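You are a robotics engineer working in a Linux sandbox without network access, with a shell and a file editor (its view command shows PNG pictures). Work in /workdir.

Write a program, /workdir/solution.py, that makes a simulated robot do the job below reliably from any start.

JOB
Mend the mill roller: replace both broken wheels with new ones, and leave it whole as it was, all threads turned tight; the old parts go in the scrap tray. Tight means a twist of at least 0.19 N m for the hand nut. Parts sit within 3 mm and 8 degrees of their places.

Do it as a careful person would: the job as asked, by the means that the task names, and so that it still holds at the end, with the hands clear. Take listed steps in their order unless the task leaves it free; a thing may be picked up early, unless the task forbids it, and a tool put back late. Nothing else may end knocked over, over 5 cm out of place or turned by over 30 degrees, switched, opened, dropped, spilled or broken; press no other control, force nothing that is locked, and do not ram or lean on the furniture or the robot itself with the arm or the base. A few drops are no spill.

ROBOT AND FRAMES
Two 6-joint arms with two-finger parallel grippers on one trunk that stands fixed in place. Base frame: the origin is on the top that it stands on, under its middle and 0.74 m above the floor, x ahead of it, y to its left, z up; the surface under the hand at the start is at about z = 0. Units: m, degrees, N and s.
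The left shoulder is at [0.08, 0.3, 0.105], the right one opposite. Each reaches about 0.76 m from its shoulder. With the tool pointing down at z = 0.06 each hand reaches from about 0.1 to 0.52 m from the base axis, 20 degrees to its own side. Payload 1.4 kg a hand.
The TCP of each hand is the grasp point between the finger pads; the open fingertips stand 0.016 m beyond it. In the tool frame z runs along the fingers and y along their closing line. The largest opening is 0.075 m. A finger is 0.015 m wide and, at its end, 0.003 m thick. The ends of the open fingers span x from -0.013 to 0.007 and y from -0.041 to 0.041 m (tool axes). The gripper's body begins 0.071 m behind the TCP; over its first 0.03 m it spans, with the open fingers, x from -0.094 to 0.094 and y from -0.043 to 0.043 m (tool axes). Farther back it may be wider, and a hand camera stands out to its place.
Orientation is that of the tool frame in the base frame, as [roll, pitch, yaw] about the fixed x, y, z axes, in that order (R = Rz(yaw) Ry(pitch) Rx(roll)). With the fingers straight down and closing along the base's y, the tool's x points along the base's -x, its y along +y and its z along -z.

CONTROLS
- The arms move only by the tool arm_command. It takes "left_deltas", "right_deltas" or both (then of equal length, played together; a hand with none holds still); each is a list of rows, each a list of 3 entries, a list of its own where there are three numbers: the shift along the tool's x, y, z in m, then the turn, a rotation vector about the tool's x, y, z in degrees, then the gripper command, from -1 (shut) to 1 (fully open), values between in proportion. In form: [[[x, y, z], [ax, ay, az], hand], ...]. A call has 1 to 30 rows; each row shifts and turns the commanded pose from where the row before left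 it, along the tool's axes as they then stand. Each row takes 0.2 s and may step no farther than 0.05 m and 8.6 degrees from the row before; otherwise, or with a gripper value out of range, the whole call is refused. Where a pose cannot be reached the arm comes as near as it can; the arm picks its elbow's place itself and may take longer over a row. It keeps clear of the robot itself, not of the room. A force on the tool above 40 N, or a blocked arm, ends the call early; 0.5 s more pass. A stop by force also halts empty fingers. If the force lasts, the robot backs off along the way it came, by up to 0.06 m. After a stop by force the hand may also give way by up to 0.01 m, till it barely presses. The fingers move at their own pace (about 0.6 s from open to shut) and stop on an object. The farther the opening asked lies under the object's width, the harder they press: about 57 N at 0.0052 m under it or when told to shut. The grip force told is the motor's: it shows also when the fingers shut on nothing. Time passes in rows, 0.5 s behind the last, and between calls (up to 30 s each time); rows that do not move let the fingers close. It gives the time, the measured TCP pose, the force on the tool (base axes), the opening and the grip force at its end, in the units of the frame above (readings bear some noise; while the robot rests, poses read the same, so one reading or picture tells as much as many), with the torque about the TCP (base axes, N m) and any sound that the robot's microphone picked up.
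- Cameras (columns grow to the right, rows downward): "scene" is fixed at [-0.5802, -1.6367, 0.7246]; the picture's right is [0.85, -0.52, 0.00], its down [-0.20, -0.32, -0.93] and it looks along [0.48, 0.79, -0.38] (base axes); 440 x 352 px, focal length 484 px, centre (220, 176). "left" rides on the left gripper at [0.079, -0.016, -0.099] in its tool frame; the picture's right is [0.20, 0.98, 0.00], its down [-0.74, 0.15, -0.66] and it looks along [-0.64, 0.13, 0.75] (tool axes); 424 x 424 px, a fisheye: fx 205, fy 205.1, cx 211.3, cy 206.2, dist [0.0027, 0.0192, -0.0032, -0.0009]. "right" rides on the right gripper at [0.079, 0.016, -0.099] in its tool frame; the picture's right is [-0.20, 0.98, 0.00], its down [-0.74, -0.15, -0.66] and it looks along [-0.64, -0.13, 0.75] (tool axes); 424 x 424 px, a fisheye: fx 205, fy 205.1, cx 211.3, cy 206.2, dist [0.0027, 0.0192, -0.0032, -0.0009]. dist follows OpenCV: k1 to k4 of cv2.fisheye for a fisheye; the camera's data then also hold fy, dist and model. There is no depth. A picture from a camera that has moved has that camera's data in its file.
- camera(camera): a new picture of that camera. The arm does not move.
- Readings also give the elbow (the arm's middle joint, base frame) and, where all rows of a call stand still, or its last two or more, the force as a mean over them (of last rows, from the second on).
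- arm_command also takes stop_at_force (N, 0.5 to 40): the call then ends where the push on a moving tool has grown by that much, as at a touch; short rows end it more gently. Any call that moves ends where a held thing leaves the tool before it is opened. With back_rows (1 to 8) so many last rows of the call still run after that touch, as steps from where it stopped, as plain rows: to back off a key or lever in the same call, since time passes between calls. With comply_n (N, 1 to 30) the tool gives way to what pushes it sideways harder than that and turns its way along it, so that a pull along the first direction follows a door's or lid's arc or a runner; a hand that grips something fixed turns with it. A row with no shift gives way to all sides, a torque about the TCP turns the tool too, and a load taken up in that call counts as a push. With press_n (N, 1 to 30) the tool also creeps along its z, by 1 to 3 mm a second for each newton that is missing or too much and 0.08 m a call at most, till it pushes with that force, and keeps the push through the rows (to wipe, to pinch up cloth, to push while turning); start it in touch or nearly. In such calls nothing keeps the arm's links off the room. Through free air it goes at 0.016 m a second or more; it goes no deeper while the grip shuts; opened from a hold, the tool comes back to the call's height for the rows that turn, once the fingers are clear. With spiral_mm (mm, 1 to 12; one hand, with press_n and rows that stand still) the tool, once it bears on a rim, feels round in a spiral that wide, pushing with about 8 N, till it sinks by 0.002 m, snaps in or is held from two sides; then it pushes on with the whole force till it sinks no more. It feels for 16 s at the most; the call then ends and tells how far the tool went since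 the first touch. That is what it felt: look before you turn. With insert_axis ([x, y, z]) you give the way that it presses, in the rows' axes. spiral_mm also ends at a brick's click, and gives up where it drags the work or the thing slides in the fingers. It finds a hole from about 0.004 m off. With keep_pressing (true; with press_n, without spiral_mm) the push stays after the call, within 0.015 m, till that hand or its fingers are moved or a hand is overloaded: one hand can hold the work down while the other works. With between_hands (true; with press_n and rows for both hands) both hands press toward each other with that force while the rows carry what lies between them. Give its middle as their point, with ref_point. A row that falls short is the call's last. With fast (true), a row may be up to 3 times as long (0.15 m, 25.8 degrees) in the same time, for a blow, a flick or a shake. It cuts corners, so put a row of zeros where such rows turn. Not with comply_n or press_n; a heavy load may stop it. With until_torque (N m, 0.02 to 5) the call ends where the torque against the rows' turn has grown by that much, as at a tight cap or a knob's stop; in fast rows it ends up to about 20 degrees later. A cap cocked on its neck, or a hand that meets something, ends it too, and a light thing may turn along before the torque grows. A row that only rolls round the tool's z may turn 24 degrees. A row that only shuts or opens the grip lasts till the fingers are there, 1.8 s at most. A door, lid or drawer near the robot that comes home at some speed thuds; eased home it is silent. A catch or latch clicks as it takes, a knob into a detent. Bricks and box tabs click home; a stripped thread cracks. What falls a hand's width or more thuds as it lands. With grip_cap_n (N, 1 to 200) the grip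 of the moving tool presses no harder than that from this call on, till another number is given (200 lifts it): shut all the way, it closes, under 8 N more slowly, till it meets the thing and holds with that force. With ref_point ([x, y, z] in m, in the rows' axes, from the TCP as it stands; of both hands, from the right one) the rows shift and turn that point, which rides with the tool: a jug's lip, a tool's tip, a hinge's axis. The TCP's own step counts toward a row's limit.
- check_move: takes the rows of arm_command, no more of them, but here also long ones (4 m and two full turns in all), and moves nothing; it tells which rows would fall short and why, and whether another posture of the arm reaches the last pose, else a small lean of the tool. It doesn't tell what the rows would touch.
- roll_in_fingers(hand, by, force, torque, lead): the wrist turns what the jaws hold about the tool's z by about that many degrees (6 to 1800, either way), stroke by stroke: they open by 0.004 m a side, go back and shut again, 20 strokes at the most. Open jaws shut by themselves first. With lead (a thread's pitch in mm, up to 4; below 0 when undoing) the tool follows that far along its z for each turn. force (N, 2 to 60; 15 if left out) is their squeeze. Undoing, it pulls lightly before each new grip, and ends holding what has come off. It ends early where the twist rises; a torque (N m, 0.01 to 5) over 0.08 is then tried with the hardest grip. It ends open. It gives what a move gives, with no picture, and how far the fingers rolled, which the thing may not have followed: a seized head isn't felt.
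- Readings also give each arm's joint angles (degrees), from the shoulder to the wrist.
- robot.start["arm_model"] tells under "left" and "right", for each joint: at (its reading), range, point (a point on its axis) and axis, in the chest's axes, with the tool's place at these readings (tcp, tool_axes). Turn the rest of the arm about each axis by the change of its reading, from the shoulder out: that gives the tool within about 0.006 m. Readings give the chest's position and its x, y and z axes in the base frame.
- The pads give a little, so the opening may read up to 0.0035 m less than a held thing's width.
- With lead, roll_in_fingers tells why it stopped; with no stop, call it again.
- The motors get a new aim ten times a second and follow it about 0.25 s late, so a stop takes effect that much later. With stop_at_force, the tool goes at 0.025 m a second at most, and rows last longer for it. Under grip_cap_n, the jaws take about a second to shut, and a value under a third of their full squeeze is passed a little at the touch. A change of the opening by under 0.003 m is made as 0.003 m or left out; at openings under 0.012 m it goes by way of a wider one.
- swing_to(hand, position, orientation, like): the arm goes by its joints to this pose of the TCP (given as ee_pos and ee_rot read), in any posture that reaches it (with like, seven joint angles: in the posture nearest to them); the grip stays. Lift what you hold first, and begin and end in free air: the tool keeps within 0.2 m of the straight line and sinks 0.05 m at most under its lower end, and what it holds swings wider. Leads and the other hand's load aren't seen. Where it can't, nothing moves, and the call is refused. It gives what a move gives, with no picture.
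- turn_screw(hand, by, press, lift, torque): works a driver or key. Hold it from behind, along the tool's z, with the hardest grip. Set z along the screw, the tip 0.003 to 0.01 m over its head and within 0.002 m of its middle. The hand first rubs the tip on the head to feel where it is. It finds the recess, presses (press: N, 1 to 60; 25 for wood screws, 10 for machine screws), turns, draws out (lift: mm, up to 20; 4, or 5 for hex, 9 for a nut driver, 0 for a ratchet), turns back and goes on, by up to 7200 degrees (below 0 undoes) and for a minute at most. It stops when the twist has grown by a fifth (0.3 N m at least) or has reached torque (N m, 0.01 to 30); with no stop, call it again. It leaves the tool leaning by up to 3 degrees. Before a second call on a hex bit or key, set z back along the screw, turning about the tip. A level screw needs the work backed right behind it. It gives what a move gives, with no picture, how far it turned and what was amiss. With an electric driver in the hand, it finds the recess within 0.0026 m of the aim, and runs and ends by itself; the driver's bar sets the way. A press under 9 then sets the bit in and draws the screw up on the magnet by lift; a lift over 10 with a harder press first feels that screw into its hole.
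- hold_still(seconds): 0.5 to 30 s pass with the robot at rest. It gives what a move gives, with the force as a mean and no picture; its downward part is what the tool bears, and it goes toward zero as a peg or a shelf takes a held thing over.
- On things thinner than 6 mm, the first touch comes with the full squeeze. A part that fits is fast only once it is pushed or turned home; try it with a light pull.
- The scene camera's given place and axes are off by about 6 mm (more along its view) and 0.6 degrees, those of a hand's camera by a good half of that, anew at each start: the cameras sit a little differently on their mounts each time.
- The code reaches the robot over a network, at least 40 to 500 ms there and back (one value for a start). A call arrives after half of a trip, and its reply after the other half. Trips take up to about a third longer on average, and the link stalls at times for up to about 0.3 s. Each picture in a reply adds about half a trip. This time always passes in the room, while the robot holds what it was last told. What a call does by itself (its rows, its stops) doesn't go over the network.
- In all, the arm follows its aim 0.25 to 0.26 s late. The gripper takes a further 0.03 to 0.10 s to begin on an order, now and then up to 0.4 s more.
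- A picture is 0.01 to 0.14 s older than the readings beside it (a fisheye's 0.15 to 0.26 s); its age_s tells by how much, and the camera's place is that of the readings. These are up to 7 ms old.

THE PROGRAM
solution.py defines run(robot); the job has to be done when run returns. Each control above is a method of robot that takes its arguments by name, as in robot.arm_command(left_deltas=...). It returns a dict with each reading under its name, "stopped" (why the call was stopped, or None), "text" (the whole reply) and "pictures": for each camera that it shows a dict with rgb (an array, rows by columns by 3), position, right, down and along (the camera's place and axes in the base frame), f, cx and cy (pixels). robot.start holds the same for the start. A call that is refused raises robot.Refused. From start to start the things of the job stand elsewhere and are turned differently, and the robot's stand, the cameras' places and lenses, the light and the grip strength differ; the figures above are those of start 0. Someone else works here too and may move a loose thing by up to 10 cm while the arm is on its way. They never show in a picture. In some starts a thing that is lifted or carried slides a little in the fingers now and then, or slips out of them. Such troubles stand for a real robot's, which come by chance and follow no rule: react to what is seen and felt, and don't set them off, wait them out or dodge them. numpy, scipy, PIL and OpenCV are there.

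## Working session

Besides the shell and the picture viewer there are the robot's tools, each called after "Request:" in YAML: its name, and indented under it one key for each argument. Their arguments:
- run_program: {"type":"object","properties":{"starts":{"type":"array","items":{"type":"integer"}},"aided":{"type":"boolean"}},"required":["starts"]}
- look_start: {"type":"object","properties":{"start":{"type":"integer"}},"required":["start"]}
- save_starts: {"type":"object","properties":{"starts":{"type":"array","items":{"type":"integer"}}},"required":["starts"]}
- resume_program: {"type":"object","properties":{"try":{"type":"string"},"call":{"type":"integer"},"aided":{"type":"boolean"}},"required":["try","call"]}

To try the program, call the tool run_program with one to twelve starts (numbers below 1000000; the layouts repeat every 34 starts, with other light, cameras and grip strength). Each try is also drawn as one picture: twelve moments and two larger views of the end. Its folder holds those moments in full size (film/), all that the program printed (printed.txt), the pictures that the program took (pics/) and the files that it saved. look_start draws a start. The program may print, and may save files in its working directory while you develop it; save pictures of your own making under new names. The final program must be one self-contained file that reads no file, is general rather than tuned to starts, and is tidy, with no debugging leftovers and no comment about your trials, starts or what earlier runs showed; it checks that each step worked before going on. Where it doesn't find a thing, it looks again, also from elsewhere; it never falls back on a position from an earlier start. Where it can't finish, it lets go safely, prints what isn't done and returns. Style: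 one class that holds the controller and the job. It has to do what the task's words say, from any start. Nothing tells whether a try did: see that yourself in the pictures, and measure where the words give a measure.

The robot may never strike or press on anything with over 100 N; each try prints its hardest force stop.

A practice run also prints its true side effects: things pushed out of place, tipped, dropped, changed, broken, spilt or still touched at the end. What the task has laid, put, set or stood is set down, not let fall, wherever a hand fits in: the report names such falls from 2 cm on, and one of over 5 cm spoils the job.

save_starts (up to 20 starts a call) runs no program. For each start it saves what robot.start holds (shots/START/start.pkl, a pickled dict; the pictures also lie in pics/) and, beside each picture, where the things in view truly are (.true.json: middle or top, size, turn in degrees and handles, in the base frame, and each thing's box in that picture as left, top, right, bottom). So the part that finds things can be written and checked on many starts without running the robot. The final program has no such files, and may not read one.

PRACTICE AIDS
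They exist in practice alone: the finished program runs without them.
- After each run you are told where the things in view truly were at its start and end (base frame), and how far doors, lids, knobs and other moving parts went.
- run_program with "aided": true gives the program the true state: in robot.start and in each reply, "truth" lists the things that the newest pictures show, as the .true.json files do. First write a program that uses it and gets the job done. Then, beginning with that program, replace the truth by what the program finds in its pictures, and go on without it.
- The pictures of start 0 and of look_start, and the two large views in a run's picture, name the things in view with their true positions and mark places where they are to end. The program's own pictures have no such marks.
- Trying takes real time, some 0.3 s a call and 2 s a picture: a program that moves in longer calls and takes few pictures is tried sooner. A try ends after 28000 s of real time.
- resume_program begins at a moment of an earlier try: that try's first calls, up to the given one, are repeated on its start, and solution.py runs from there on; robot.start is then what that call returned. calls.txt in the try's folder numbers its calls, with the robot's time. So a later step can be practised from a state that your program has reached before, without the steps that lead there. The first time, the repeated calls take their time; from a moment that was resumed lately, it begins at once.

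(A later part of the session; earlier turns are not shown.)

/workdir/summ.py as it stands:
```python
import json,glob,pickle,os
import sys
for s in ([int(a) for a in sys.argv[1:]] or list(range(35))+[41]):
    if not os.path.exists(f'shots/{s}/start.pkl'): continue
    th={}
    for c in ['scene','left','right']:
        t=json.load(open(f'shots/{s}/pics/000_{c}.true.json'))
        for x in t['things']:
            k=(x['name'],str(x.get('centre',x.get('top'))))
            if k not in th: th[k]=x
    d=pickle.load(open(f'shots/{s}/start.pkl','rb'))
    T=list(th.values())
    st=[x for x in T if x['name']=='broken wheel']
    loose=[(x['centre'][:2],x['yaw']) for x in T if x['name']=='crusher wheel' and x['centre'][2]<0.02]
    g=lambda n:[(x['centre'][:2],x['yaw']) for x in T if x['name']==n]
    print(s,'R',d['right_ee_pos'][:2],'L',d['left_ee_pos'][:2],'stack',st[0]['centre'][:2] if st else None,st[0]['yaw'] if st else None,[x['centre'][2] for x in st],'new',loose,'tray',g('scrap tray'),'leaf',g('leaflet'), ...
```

```bash
cd /workdir && cat src/cc_colours.py src/cd_calibration.py dev/harness.py dev/z.py dev/z1.py dev/off.py dev/ed.py dev/tr.sh
```

```text
# ---------------------------------------------------------------- colours and kinds of parts

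def log_colours(view):
    """Per pixel the logarithms of red/green, blue/green and green."""
    rgb = cv2.GaussianBlur(view.rgb.astype(np.float32), (0, 0), 0.8) + 8
    return np.log(np.dstack([rgb[..., 0] / rgb[..., 1], rgb[..., 2] / rgb[..., 1], rgb[..., 1]]))


def wood_colour(views, error):
    """The colour of the table top, which fills most of what the camera sees steeply below it."""
    seen = np.concatenate([
        log_colours(view)[lens_mask(view) & (sight_lines(view, true_camera(view, error), all_pixels(view))[..., 2] < -0.7)]
        for view in views])
    colour = np.array([0.2, -0.37])
    for tolerance in (0.35, 0.2, 0.1):
        near = np.linalg.norm(seen[:, :2] - colour, axis=1) < tolerance
        colour = np.median(seen[near, :2], axis=0) if near.any() else colour
    return colour


def tints(view, wood):
    """The picture's colours relative to the table top's."""
    tint = log_colours(view) - [*wood, 0]
    table = lens_mask(view) & (np.abs(tint[..., :2]) < 0.06).all(-1)
    return tint - [0, 0, np.median(tint[table, 2]) if table.any() else 5.0]


def is_table(tint):
    red, blue, bright = np.moveaxis(tint, -1, 0)
    return (blue < 0.11) & (red - blue - 0.2 * np.maximum(bright, -0.3) < 0.19) & (red > -0.25)


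def is_blue(tint):
    return tint[..., 1] - tint[..., 0] > 0.85


def is_red(tint):
    return tint[..., 0] > 0.4


def is_silver(tint):
    return (tint[..., 1] > 0.13) & (tint[..., 0] < 0.03) & (tint[..., 2] > -0.55) & ~is_blue(tint)


def is_yellow(tint):
    return (tint[..., 1] < -0.3) & (tint[..., 0] < 0.1)


def is_black(tint):
    return (tint[..., 2] < -0.6) & (tint[..., 1] > 0.1) & (tint[..., 0] < 0.05) & ~is_blue(tint)


def is_rusty(tint):
    return (tint[..., 0] > 0.12) & (tint[..., 2] < -0.4) & (tint[..., 1] < 0.12)


def new_kind(name, colour, outline, close_outline, radius, height, width, grip, teeth, period=90, on_ledge=False):
    """outline: on the table; close_outline: before any background; width: where it is held; grip: the
    fingertips' height above its foot; period: its symmetry; on_ledge: the fingertips rest on its disc."""
    return SimpleNamespace(**locals())


NEW_WHEEL = new_kind("new wheel", is_silver, wheel_outline, close_wheel_outline,
                     0.029, 0.017, 0.0305, WHEEL.disc, 8, on_ledge=True)
OLD_WHEEL = new_kind("broken wheel", is_rusty, partial(wheel_outline, contrast=BRIGHTER), close_wheel_outline,
                     0.029, 0.017, 0.0305, WHEEL.disc, 8, on_ledge=True)
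RING = new_kind("spacer", is_yellow, spacer_outline, partial(spacer_outline, contrast=ANY_CHANGE),
                0.015, 0.0098, 0.0285, 0.003, 1)
DRIVE_GEAR = new_kind("gear", is_black, gear_outline, partial(gear_outline, contrast=ANY_CHANGE),
                      0.0285, 0.015, 0.0552, 0.0025, 20)
HAND_NUT = new_kind("hand nut", is_blue, nut_outline, nut_outline, 0.024, 0.0275, 0.0473, 0.003, 5, period=72)
# The parts that come off, from the top down, with the height of each one's seat.
PILE = ((HAND_NUT, NUT_SEAT), (DRIVE_GEAR, 0.133), (RING, 0.123), (OLD_WHEEL, 0.1065), (RING, 0.0965), (OLD_WHEEL, 0.08))


def new_part(kind, seat, pose=None):
    """pose: of its foot, if known; exact: whether that is more than a sighting; hold: its pose in the tool."""
    return SimpleNamespace(kind=kind, seat=seat, pose=pose, exact=pose is not None, hold=None, last_place=None)


def grasp(kind, pose, heading, lean):
    """The tool pose that holds a part standing at this pose; the nut's widest place isn't its middle."""
    axes = attitude(heading, lean)
    ahead = 0.005 * math.cos(math.radians(5 * (heading - yaw_of(pose)))) - 0.002 if kind is HAND_NUT else 0.0
    tips = pose[0] + about_z(heading) @ [ahead, 0, kind.grip + FINGER[2, 0] * abs(math.sin(math.radians(lean)))]
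    return tips - TIP * axes[:, 2], axes


# ---------------------------------------------------------------- calibration

def seated_nuts(view, error):
    """Yields the poses of knobs that are seen at the height of the roller's hand nut."""
    camera, usable = true_camera(view, error), open_mask(view, error)
    blue = usable & is_blue(tints(view, wood_colour([view], error)))
    for contour in cv2.findContours(blue.astype(np.uint8), cv2.RETR_EXTERNAL, cv2.CHAIN_APPROX_NONE)[0]:
        rim = on_level(view, camera, contour[:, 0], NUT_SEAT + 0.022)
        middle, radius = cv2.minEnclosingCircle((rim[:, :2] / MM).astype(np.float32))
        if 16 < radius < 45 and len(rim) > 40:
            for height in (0, -0.02, 0.02):
                start = on_level(view, camera, pixels(view, camera, np.r_[MM * np.array(middle), NUT_SEAT + 0.022]),
                                 NUT_SEAT + 0.022 + height)
                pose = search_pose(view, camera, nut_outline, level_pose(start, 0, NUT_SEAT + height),
                                   MM * grid(around(9, 1.5), around(9, 1.5), around(7, 7)), around(36, 6), usable)
                fit = fit_pose(view, camera, nut_outline, pose, [5, 5, 10, 2, 2, 5], usable)
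                if fit.share > 0.6 and fit.good > 25:
                    yield fit.pose
                    break


def mount_error(views):
    """How the camera truly sits, from the open fingers, which stand alike in all the views."""
    view = SimpleNamespace(**{**vars(views[0]), "rgb": np.median([view.rgb for view in views], axis=0)})
    shifts = MM * grid(around(9, 1), around(9, 1), around(18, 3))
    seen = search_pose(view, view.mount, finger_outline, level_pose((0, 0)), shifts, [0], lens_mask(view))
    sight = (view, lambda x: true_mount(view, x), finger_outline, lens_mask(view))
    error = 0 * ERROR_SPREAD
    error[11:14] = -seen[0] / MM
    return fit_edges([sight], error, ERROR_SPREAD, (3, 2, 2), 0 * error).x, sight


def calibration(views):
    """The arm's errors and the poses of the roller and its nut, or None if the views don't bear them out."""
    error, finger_sight = mount_error(views)
    nut = next(seated_nuts(views[0], error), None)
    if nut is None:
        return None
    masks = [open_mask(view, error) for view in views]
    shifts = MM * grid(around(24, 4), around(24, 4), around(12, 12))
    stand = search_pose(views[0], true_camera(views[0], error), stand_outline, level_pose(nut[0]), shifts,
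                        around(88, 4), masks[0], blur=2)

    def stand_at(x):
        return nudged(levelled(stand, 0.0), np.r_[x[21:24], 0, 0, x[24]])

    def nut_at(x):
        return compose(stand_at(x), (MM * x[25:28] + NUT_SEAT * UP, about_z(x[28])))

    def sights(place, outline, count):
        return [(view, lambda x, view=view: compose(invert(place(x)), true_camera(view, x)), outline, mask)
                for view, mask in zip(views[:count], masks)]

    x = np.r_[error, 0, 0, stand[0][2] / MM, np.zeros(5)]
    offset = compose(invert(nut_at(x)), nut)
    x[25:] = *(offset[0] / MM), yaw_of(offset)
    prior = np.r_[np.zeros(28), x[28]]
    spread = np.r_[ERROR_SPREAD, 50, 50, 0.1, 10, 0.1, 0.1, 0.1, 10]
    for count, reaches in ((1, (6, 5, 3)), (4, (8, 6, 4)), (len(views), (8, 5, 3, 2))):
        fit = fit_edges([finger_sight, *sights(stand_at, stand_outline, count), *sights(nut_at, nut_outline, count)],
                        x, spread, reaches, prior)
        x = fit.x
    if min(fit.shares.get(tag, 0) for tag in ("plate", "flange", "nut")) < 0.6:
        return None
    return x[:21], levelled(stand_at(x), 0.0), levelled(nut_at(x), NUT_SEAT)


# ---- dev harness
import pickle, os, time
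np.set_printoptions(precision=2, suppress=True, linewidth=170)


class Logged:
    def __init__(s, robot, n=0):
        s.r, s.start, s.Refused, s.n, s.log = robot, robot.start, robot.Refused, n, [dict(robot.start)]

    def __getattr__(s, name):
        def f(**k):
            r = getattr(s.r, name)(**k)
            s.n += 1
            d = dict(r); d['call'] = (name, k); d['n'] = s.n
            s.log.append(d)
            return r
        return f


def things(d):
    T = d['truth']
    return T['things'] if isinstance(T, dict) else T


def checkpoint(job, name):
    d = {k: v for k, v in job.__dict__.items() if k != 'robot'}
    pickle.dump((job.robot.n, d), open(f'ck_{name}.pkl', 'wb'))
    print('ck', name, job.robot.n)


def restore(robot, path):
    n, d = pickle.load(open(path, 'rb'))
    job = RollerRepair.__new__(RollerRepair)
    job.__dict__.update(d)
    job.robot = Logged(robot, n)
    job.robot.log[0] = dict(job.readings)
    return job


def dump(job, **extra):
    pickle.dump(job.robot.log, open('log.pkl', 'wb'))
    pickle.dump(extra, open('extra.pkl', 'wb'))
    checkpoint(job, 'end')


def tell(job, tag=''):
    p, R = job.tool()
    print(tag, 'p', p / MM, 'F', job.read('force'), 'T', job.read('ft_torque'), 'gap %.1f' % (job.read('finger_gap') / MM),
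          'g', job.read('grasp_force'), job.readings['stopped'] or '', job.readings.get('sound', '') or '')
import traceback, functools
def instrument():
    C=RollerRepair
    def wrap_(name,after):
        f=getattr(C,name)
        @functools.wraps(f)
        def g(self,*a,**k):
            r=f(self,*a,**k); after(self,r,*a,**k); return r
        setattr(C,name,g)
    def T(s): return '%4d %4.0fs'%(s.robot.n,s.readings.get('time_s',0))
    def P(p): return '(%.1f %.1f %.1f|%.1f t%.1f)'%(*(p[0]/MM),yaw_of(p),tilt_of(p)) if p is not None else None
    def log(*a): print(*a,file=LOG,flush=True)
    def ex(s,r,view,o,pose,span,swing,*a):
        kind=[k for k in KINDS.values() if o in (k.outline,k.close_outline)][0]
        f=s.last_fit; log(T(s),'examine#%d'%len(EX),kind.name,'HELD' if s.held else 'exp',P(pose),'got',P(f.pose),'share %.2f good %d'%(f.share,f.good),'' if r is not None else 'REJECT')
        v=SimpleNamespace(**vars(view)); EX.append((v,kind.name,pose,bool(s.held),swing,f.pose))
    wrap_('examine',ex)
    wrap_('calibrate',lambda s,r,*a:log(T(s),'calibrate',r,s.hand,P(s.roller),s.arm.error.round(1)))
    wrap_('seen_on_shaft',lambda s,r,p:log(T(s),'on shaft',p.kind.name,P(r)))
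    wrap_('survey',lambda s,r,*a:log(T(s),'survey tray',P(s.tray)))
    wrap_('find',lambda s,r,p:log(T(s),'find',p.kind.name,P(p.pose)))
    wrap_('best_grasp',lambda s,r,p,m:log(T(s),'grasp',p.kind.name,'roll %.0f lean %d'%(wrap(r[0]-azimuth(s.hand,p.pose[0])),r[1])))
    wrap_('nut_range',lambda s,r:log(T(s),'nut range',r[0],np.array(r[1:])-azimuth(s.hand,s.roller[0])))
    wrap_('take',lambda s,r,p:log(T(s),'take gap %.1f'%(s.read('finger_gap')/MM),'at',P(p.pose),'hold',p.hold[0]/MM))
    wrap_('press',lambda s,r,*a,**k:log(T(s),'press',a,{x:y for x,y in k.items() if x!='poses'},P(compose(s.tool(),s.held.hold)) if s.held else '',s.read('force')))
    f1=C.lose
    def lose(s,p,how):
        if s.held: log(T(s),'SLIP',s.held.kind.name,P(compose(s.tool(),s.held.hold)))
        f1(s,p,how)
    C.lose=lose
    wrap_('turn_nut',lambda s,r,n,a,**k:log(T(s),'turn %.0f'%a,P(n.pose),'T %.2f'%s.read('ft_torque')[2],s.read('force'),(r or '')[28:60]))
    wrap_('nut_is_free',lambda s,r:r and log(T(s),'nut free'))
    f0=C.send
    def send(s,*a,**k):
        r=f0(s,*a,**k)
        if r and 'torque' not in r: log(T(s),'STOP',r[:110],P(s.tool()))
        for key in s.readings:
            if 'out of reach' in key: log(T(s),'OOR',str(s.readings[key])[:120],P(s.tool()))
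        snd=[l[:100] for l in s.readings['text'].split('\n') if any(w in l for w in('sound','heard','thud','click','crack'))]
        if snd: log(T(s),snd)
        return r
    C.send=send
    for n in ('remove','mount'):
        def mk(n):
            f=getattr(C,n)
            def g(s,p):
                i=[q is p for q in s.parts].index(True); log(T(s),'==',n,p.kind.name,i); save(s,'%s%d_%d'%(n,i,s.robot.n))
                try: return f(s,p)
                except InterruptedError as e: log(T(s),'TROUBLE',e); raise
            setattr(C,n,g)
        mk(n)
KINDS={k.name:k for k in (NEW_WHEEL,OLD_WHEEL,RING,DRIVE_GEAR,HAND_NUT)}
def save(s,name):
    import copy
    d={k:v for k,v in s.__dict__.items() if k not in('robot','last_fit','readings')}
    ps=[SimpleNamespace(**{**vars(p),'kind':p.kind.name}) for p in s.parts]
    d['held']=[p is s.held for p in s.parts].index(True) if s.held else None; d['parts']=ps
    if s.chart is not None: d['chart']=SimpleNamespace(**{k:(v.astype(np.float32) if v.dtype==float else v) for k,v in vars(s.chart).items()})
    import gzip
    pickle.dump((s.robot.n,d),gzip.open(f'ck_{name}.pkz','wb',1))
def revive(robot,path):
    import gzip
    n,d=pickle.load(gzip.open(path,'rb')); job=RollerRepair.__new__(RollerRepair); job.__dict__.update(d)
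    for p in job.parts: p.kind=KINDS[p.kind]
    job.held=None if d['held'] is None else job.parts[d['held']]
    job.robot=Logged(robot,n); job.readings=robot.start
    return job
def finish(job):
    save(job,'end'); pickle.dump(EX,open('ex.pkl','wb'))
    pickle.dump([{k:v for k,v in d.items() if k not in('pictures',)} for d in job.robot.log],open('log.pkl','wb'))
EX=[]; LOG=open('trace.txt','w')
instrument()
def run(robot):
    job=RollerRepair(Logged(robot))
    try: job.mend(); print('done')
    except Exception: print(traceback.format_exc()[-600:])
    finally: finish(job)
import glob,pickle,sys,json,time
exec(''.join(open(_f).read() for _f in sorted(glob.glob('/workdir/src/*.py'))))
np.set_printoptions(precision=1,suppress=True,linewidth=170)
def mk(n):
    S=pickle.load(open(f'/workdir/shots/{n}/start.pkl','rb')); job=RollerRepair(SimpleNamespace(start=S))
    return job,None
def setup(job,stack,tray):
    job.roller=stack; job.tray=tray
    job.hand=min(HANDS,key=lambda h:np.linalg.norm(stack[0]-FOOT[h])); job.chart=new_chart(FOOT[job.hand]); job.chart.open=np.ones(job.chart.seen.shape)
if __name__=='__main__':
  import subprocess,re,ast
  for line in subprocess.run(['python3','/workdir/summ.py',*sys.argv[1:]],capture_output=True,text=True).stdout.strip().split('\n'):
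    n=int(line.split()[0]); m=re.search(r'stack (\[.*?\]) (\S+) .* new (\[.*\]) tray (\[.*?\)\]) leaf',line)
    if not m: continue
    job,_=mk(n); tr=ast.literal_eval(m[4])[0]; setup(job,level_pose(ast.literal_eval(m[1]),float(m[2])),level_pose(*tr))
    job.parts=[new_part(NEW_WHEEL,s,level_pose(p,y)) for (p,y),s in zip(ast.literal_eval(m[3]),(0.08,0.08))]
    out=[]
    for p in job.parts:
        try:
            h,l=job.best_grasp(p,True); g=grasp(p.kind,p.pose,h,l); s=job.strain(g,job.blocks([p]),job.opening(p.kind),LIFT)
            ms=job.mountings(p,compose(invert(g),p.pose))[0][0]
            out.append('r%.2f roll %4.0f lean %3d s %5.1f m %6.1f'%(np.linalg.norm(p.pose[0]-FOOT[job.hand]),wrap(h-azimuth(job.hand,p.pose[0])),l,s,ms))
        except RuntimeError as e: out.append(str(e))
    print(n,' | '.join(out),flush=True)
def sub(path, old, new):
    s=open(path).read()
    assert s.count(old)==1, (path, old, s.count(old))
    open(path,'w').write(s.replace(old,new))
def between(path, a, b, new):
    s=open(path).read(); i=s.index(a); j=s.index(b,i) if b else len(s)
    open(path,'w').write(s[:i]+new+s[j:])
#!/bin/bash
# compact trace: run start [width]
cut -c1-${3:-170} /workdir/runs/$1_start$2/trace.txt | grep -v " turn \| grasp " | awk '!(/examine.*hand nut exp/ && /1[45][0-9]\.[0-9]\|/ && !/REJECT/)'
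```

```bash
cd /workdir && python3 summ.py | cut -c1-220; ls runs | tail -15; dev/tr.sh 024 41; ls runs/024_start41
```

```text
0 R [0.3873, -0.2197] L [0.3075, 0.2974] stack [0.225, -0.2] -90.0 [0.088, 0.115] new [([0.328, -0.011], 100.0), ([0.242, -0.338], 6.0)] tray [([0.19, -0.5], -90.0)] leaf [([0.425, -0.56], -101.0)] hop [([0.5, 0.24], -82
1 R [0.3883, -0.2189] L [0.307, 0.2972] stack [0.225, -0.2] -90.0 [0.088, 0.115] new [([0.165, -0.046], 174.0), ([0.301, -0.008], 81.0)] tray [([0.19, -0.5], -90.0)] leaf [([0.406, -0.566], -86.0)] hop [([0.5, 0.24], -82
2 R [0.3982, -0.2974] L [0.3968, 0.2971] stack [0.194, 0.159] 45.0 [0.088, 0.115] new [([0.093, 0.054], -16.0), ([0.235, -0.048], 17.0)] tray [([0.431, 0.346], 45.0)] leaf [([0.248, 0.577], 30.0)] hop [] set()
3 R [0.3064, -0.2976] L [0.3061, 0.2978] stack [0.225, -0.2] -90.0 [0.088, 0.115] new [([0.104, -0.154], 36.0), ([0.174, -0.007], 112.0)] tray [([0.19, -0.5], -90.0)] leaf [([0.412, -0.419], -99.0)] hop [([0.5, 0.24], -8
4 R [0.3991, -0.2971] L [0.3968, 0.2976] stack [0.225, -0.15] -90.0 [0.088, 0.115] new [([0.11, -0.088], -43.0), ([0.317, 0.017], -148.0)] tray [([0.19, -0.45], -90.0)] leaf [([0.499, -0.35], -97.0)] hop [([0.5, 0.29], -
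5 R [0.3995, -0.2968] L [0.3087, 0.2974] stack [0.225, -0.15] -90.0 [0.088, 0.115] new [([0.314, -0.021], 30.0), ([0.323, 0.073], 162.0)] tray [([0.19, -0.45], -90.0)] leaf [([0.514, -0.365], -90.0)] hop [([0.5, 0.29], -
6 R [0.3895, -0.2189] L [0.3076, 0.2973] stack [0.225, -0.2] -90.0 [0.088, 0.115] new [([0.31, 0.032], 36.0), ([0.209, -0.031], 178.0)] tray [([0.19, -0.5], -90.0)] leaf [([0.451, -0.502], -111.0)] hop [([0.5, 0.24], -82
8 R [0.3876, -0.2195] L [0.3072, 0.2976] stack [0.225, -0.2] -90.0 [0.088, 0.115] new [([0.227, -0.082], -102.0), ([0.368, -0.108], -62.0)] tray [([0.19, -0.5], -90.0)] leaf [([0.479, -0.425], -107.0)] hop [([0.5, 0.24],
9 R [0.3894, -0.219] L [0.3071, 0.2974] stack [0.225, -0.2] -90.0 [0.088, 0.115] new [([0.118, -0.147], 56.0), ([0.184, 0.027], 29.0)] tray [([0.19, -0.5], -90.0)] leaf [([0.49, -0.498], -91.0)] hop [([0.5, 0.24], -82.0)
10 R [0.3994, -0.2981] L [0.3077, 0.2975] stack [0.225, -0.15] -90.0 [0.088, 0.115] new [([0.118, -0.034], 76.0), ([0.199, 0.207], -132.0)] tray [([0.19, -0.45], -90.0)] leaf [([0.488, -0.463], -94.0)] hop [([0.5, 0.29],
11 R [0.3895, -0.2191] L [0.3075, 0.2974] stack [0.225, -0.2] -90.0 [0.088, 0.115] new [([0.067, 0.118], -62.0), ([0.427, -0.098], -23.0)] tray [([0.19, -0.5], -90.0)] leaf [([0.435, -0.526], -111.0)] hop [([0.5, 0.24], 
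12 R [0.3974, -0.2974] L [0.3968, 0.2982] stack None None [] new [([0.407, 0.015], 116.0), ([0.263, 0.073], 9.0)] tray [([0.19, -0.45], -90.0)] leaf [([0.5, -0.28], -93.0)] hop [([0.5, 0.29], -82.0)] set()
13 R [0.3072, -0.2977] L [0.3068, 0.2979] stack [0.225, -0.15] -90.0 [0.088, 0.115] new [([0.218, -0.016], 90.0), ([0.275, 0.156], 74.0)] tray [([0.19, -0.45], -90.0)] leaf [([0.447, -0.473], -76.0)] hop [([0.5, 0.29], -
14 R [0.3979, -0.2975] L [0.3986, 0.2971] stack [0.194, 0.159] 45.0 [0.088, 0.115] new [([0.185, 0.003], 86.0), ([0.101, 0.057], 89.0)] tray [([0.431, 0.346], 45.0)] leaf [([0.29, 0.573], 33.0)] hop [] set()
15 R [0.3885, -0.2191] L [0.307, 0.2973] stack [0.225, -0.2] -90.0 [0.088, 0.115] new [([0.173, -0.074], -34.0), ([0.326, 0.019], 35.0)] tray [([0.19, -0.5], -90.0)] leaf [([0.464, -0.431], -97.0)] hop [([0.5, 0.24], -82
16 R [0.3059, -0.2975] L [0.3074, 0.2976] stack [0.225, -0.2] -90.0 [0.088, 0.115] new [([0.154, -0.053], -32.0), ([0.123, -0.166], 18.0)] tray [([0.19, -0.5], -90.0)] leaf [([0.429, -0.423], -102.0)] hop [([0.5, 0.24], 
17 R [0.3985, -0.2972] L [0.3986, 0.2972] stack [0.194, 0.159] 45.0 [0.088, 0.115] new [([0.169, -0.071], -46.0), ([0.277, 0.035], 134.0)] tray [([0.431, 0.346], 45.0)] leaf [([0.247, 0.558], 29.0)] hop [] set()
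18 R [0.3984, -0.2972] L [0.3068, 0.2971] stack [0.225, -0.2] -90.0 [0.088, 0.115] new [([0.134, -0.204], -57.0), ([0.27, -0.032], 5.0)] tray [([0.19, -0.5], -90.0)] leaf [([0.422, -0.556], -75.0)] hop [([0.5, 0.24], -82
19 R [0.3063, -0.2973] L [0.305, 0.297] stack [0.225, -0.2] -90.0 [0.088, 0.115] new [([0.312, -0.021], -42.0), ([0.176, 0.021], -148.0)] tray [([0.19, -0.5], -90.0)] leaf [([0.428, -0.457], -103.0)] hop [([0.5, 0.24], -
20 R [0.3886, -0.2195] L [0.306, 0.2974] stack [0.225, -0.2] -90.0 [0.088] new [([0.371, 0.017], -169.0)] tray [([0.19, -0.5], -90.0)] leaf [([0.434, -0.521], -79.0)] hop [([0.5, 0.24], -82.0)] set()
21 R [0.3873, -0.2194] L [0.3072, 0.2973] stack [0.225, -0.2] -90.0 [0.088, 0.115] new [([0.382, -0.219], -63.0), ([0.239, 0.038], 154.0)] tray [([0.19, -0.5], -90.0)] leaf [([0.421, -0.571], -104.0)] hop [([0.5, 0.24], 
22 R [0.3059, -0.2985] L [0.3074, 0.2971] stack [0.225, -0.2] -90.0 [0.088, 0.115] new [([0.321, -0.116], 5.0)] tray [([0.19, -0.5], -90.0)] leaf [([0.468, -0.483], -75.0)] hop [([0.5, 0.24], -82.0)] set()
23 R [0.3894, -0.2195] L [0.3053, 0.297] stack [0.225, -0.2] -90.0 [0.088, 0.115] new [([0.134, 0.075], -143.0), ([0.292, -0.055], 37.0)] tray [([0.19, -0.5], -90.0)] leaf [([0.45, -0.42], -109.0)] hop [([0.5, 0.24], -82
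24 R [0.3064, -0.2973] L [0.3077, 0.2973] stack [0.225, -0.15] -90.0 [0.088, 0.115] new [([0.242, 0.063], -17.0)] tray [([0.19, -0.45], -90.0)] leaf [([0.421, -0.439], -100.0)] hop [([0.5, 0.29], -82.0)] set()
25 R [0.3876, -0.2192] L [0.3071, 0.2971] stack [0.225, -0.2] -90.0 [0.088, 0.115] new [([0.186, -0.027], -81.0), ([0.266, 0.192], -172.0)] tray [([0.19, -0.5], -90.0)] leaf [([0.409, -0.495], -93.0)] hop [([0.5, 0.24], 
26 R [0.3071, -0.2975] L [0.3063, 0.2969] stack [0.225, -0.2] -90.0 [0.088, 0.115] new [([0.152, 0.166], 4.0), ([0.111, -0.145], 100.0)] tray [([0.19, -0.5], -90.0)] leaf [([0.49, -0.318], -92.0)] hop [([0.5, 0.24], -82.
27 R [0.3982, -0.2978] L [0.397, 0.2977] stack [0.225, -0.15] -90.0 [0.088, 0.115] new [([0.013, -0.12], 15.0), ([0.347, 0.052], -173.0)] tray [([0.19, -0.45], -90.0)] leaf [([0.506, -0.4], -85.0)] hop [([0.5, 0.29], -82
28 R [0.3073, -0.2974] L [0.3065, 0.2972] stack [0.225, -0.2] -90.0 [0.088, 0.115] new [([0.176, 0.016], -91.0), ([0.276, 0.044], 100.0)] tray [([0.19, -0.5], -90.0)] leaf [([0.429, -0.362], -81.0)] hop [([0.5, 0.24], -8
29 R [0.3066, -0.2976] L [0.3073, 0.2978] stack [0.225, -0.2] -90.0 [0.088, 0.115] new [([0.146, 0.021], -130.0), ([0.407, -0.015], -122.0)] tray [([0.19, -0.5], -90.0)] leaf [([0.419, -0.384], -105.0)] hop [([0.5, 0.24]
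30 R [0.3894, -0.2188] L [0.3083, 0.297] stack [0.225, -0.15] -90.0 [0.088, 0.115] new [([0.369, -0.048], 70.0), ([0.11, 0.112], 4.0)] tray [([0.19, -0.45], -90.0)] leaf [([0.428, -0.529], -83.0)] hop [([0.5, 0.29], -82.
31 R [0.389, -0.2192] L [0.308, 0.2974] stack [0.225, -0.2] -90.0 [0.088, 0.115] new [([0.23, -0.049], 36.0), ([0.425, -0.025], 129.0)] tray [([0.19, -0.5], -90.0)] leaf [([0.426, -0.543], -95.0)] hop [([0.5, 0.24], -82.
32 R [0.3884, -0.2192] L [0.3079, 0.2976] stack [0.225, -0.2] -90.0 [0.088, 0.115] new [([0.147, 0.189], -65.0), ([0.02, -0.107], 125.0)] tray [([0.19, -0.5], -90.0)] leaf [([0.478, -0.354], -103.0)] hop [([0.5, 0.24], -
33 R [0.3063, -0.2971] L [0.3076, 0.2973] stack [0.225, -0.2] -90.0 [0.088, 0.115] new [([0.306, -0.077], 44.0), ([0.166, 0.012], 48.0)] tray [([0.19, -0.5], -90.0)] leaf [([0.446, -0.448], -89.0)] hop [([0.5, 0.24], -82
34 R [0.3875, -0.2198] L [0.3077, 0.2975] stack [0.225, -0.2] -90.0 [0.088, 0.115] new [([0.328, -0.011], 100.0), ([0.242, -0.338], 6.0)] tray [([0.19, -0.5], -90.0)] leaf [([0.425, -0.56], -101.0)] hop [([0.5, 0.24], -8
41 R [0.399, -0.3] L [0.3994, 0.2972] stack [0.125, -0.2] -90.0 [0.088, 0.115] new [([0.174, 0.209], -49.0), ([0.069, -0.078], 1.0)] tray [([0.09, -0.5], -90.0)] leaf [([0.336, -0.543], -76.0)] hop [([0.398, 0.24], -82.0
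022_start27
022_start41
023_start0
024_start10
024_start11
024_start13
024_start16
024_start18
024_start2
024_start20
024_start25
024_start3
024_start32
024_start41
024_start5
  30   41s calibrate True right (119.9 -202.0 0.0|-90.2 t0.0) [ 0.  -0.2 -0.  -0.6  0.9  0.2 -0.  -0.   1.3  0.  -1.  -2.  -2.6 -3.5 -0.1 -0.  -0.2  0.4  0.1 -0.2 -0.4]
  42   59s survey tray (84.7 -500.1 0.0|90.0 t0.0)
  42   59s find new wheel (169.0 203.2 0.0|0.0 t0.0)
  42   59s find new wheel (64.7 -78.6 0.0|0.0 t0.0)
  42   59s == remove hand nut 0
calls.txt
ck_end.pkz
ck_remove0_42.pkz
ex.pkl
film
film.png
log.pkl
pics
printed.txt
solution.py
trace.txt
```

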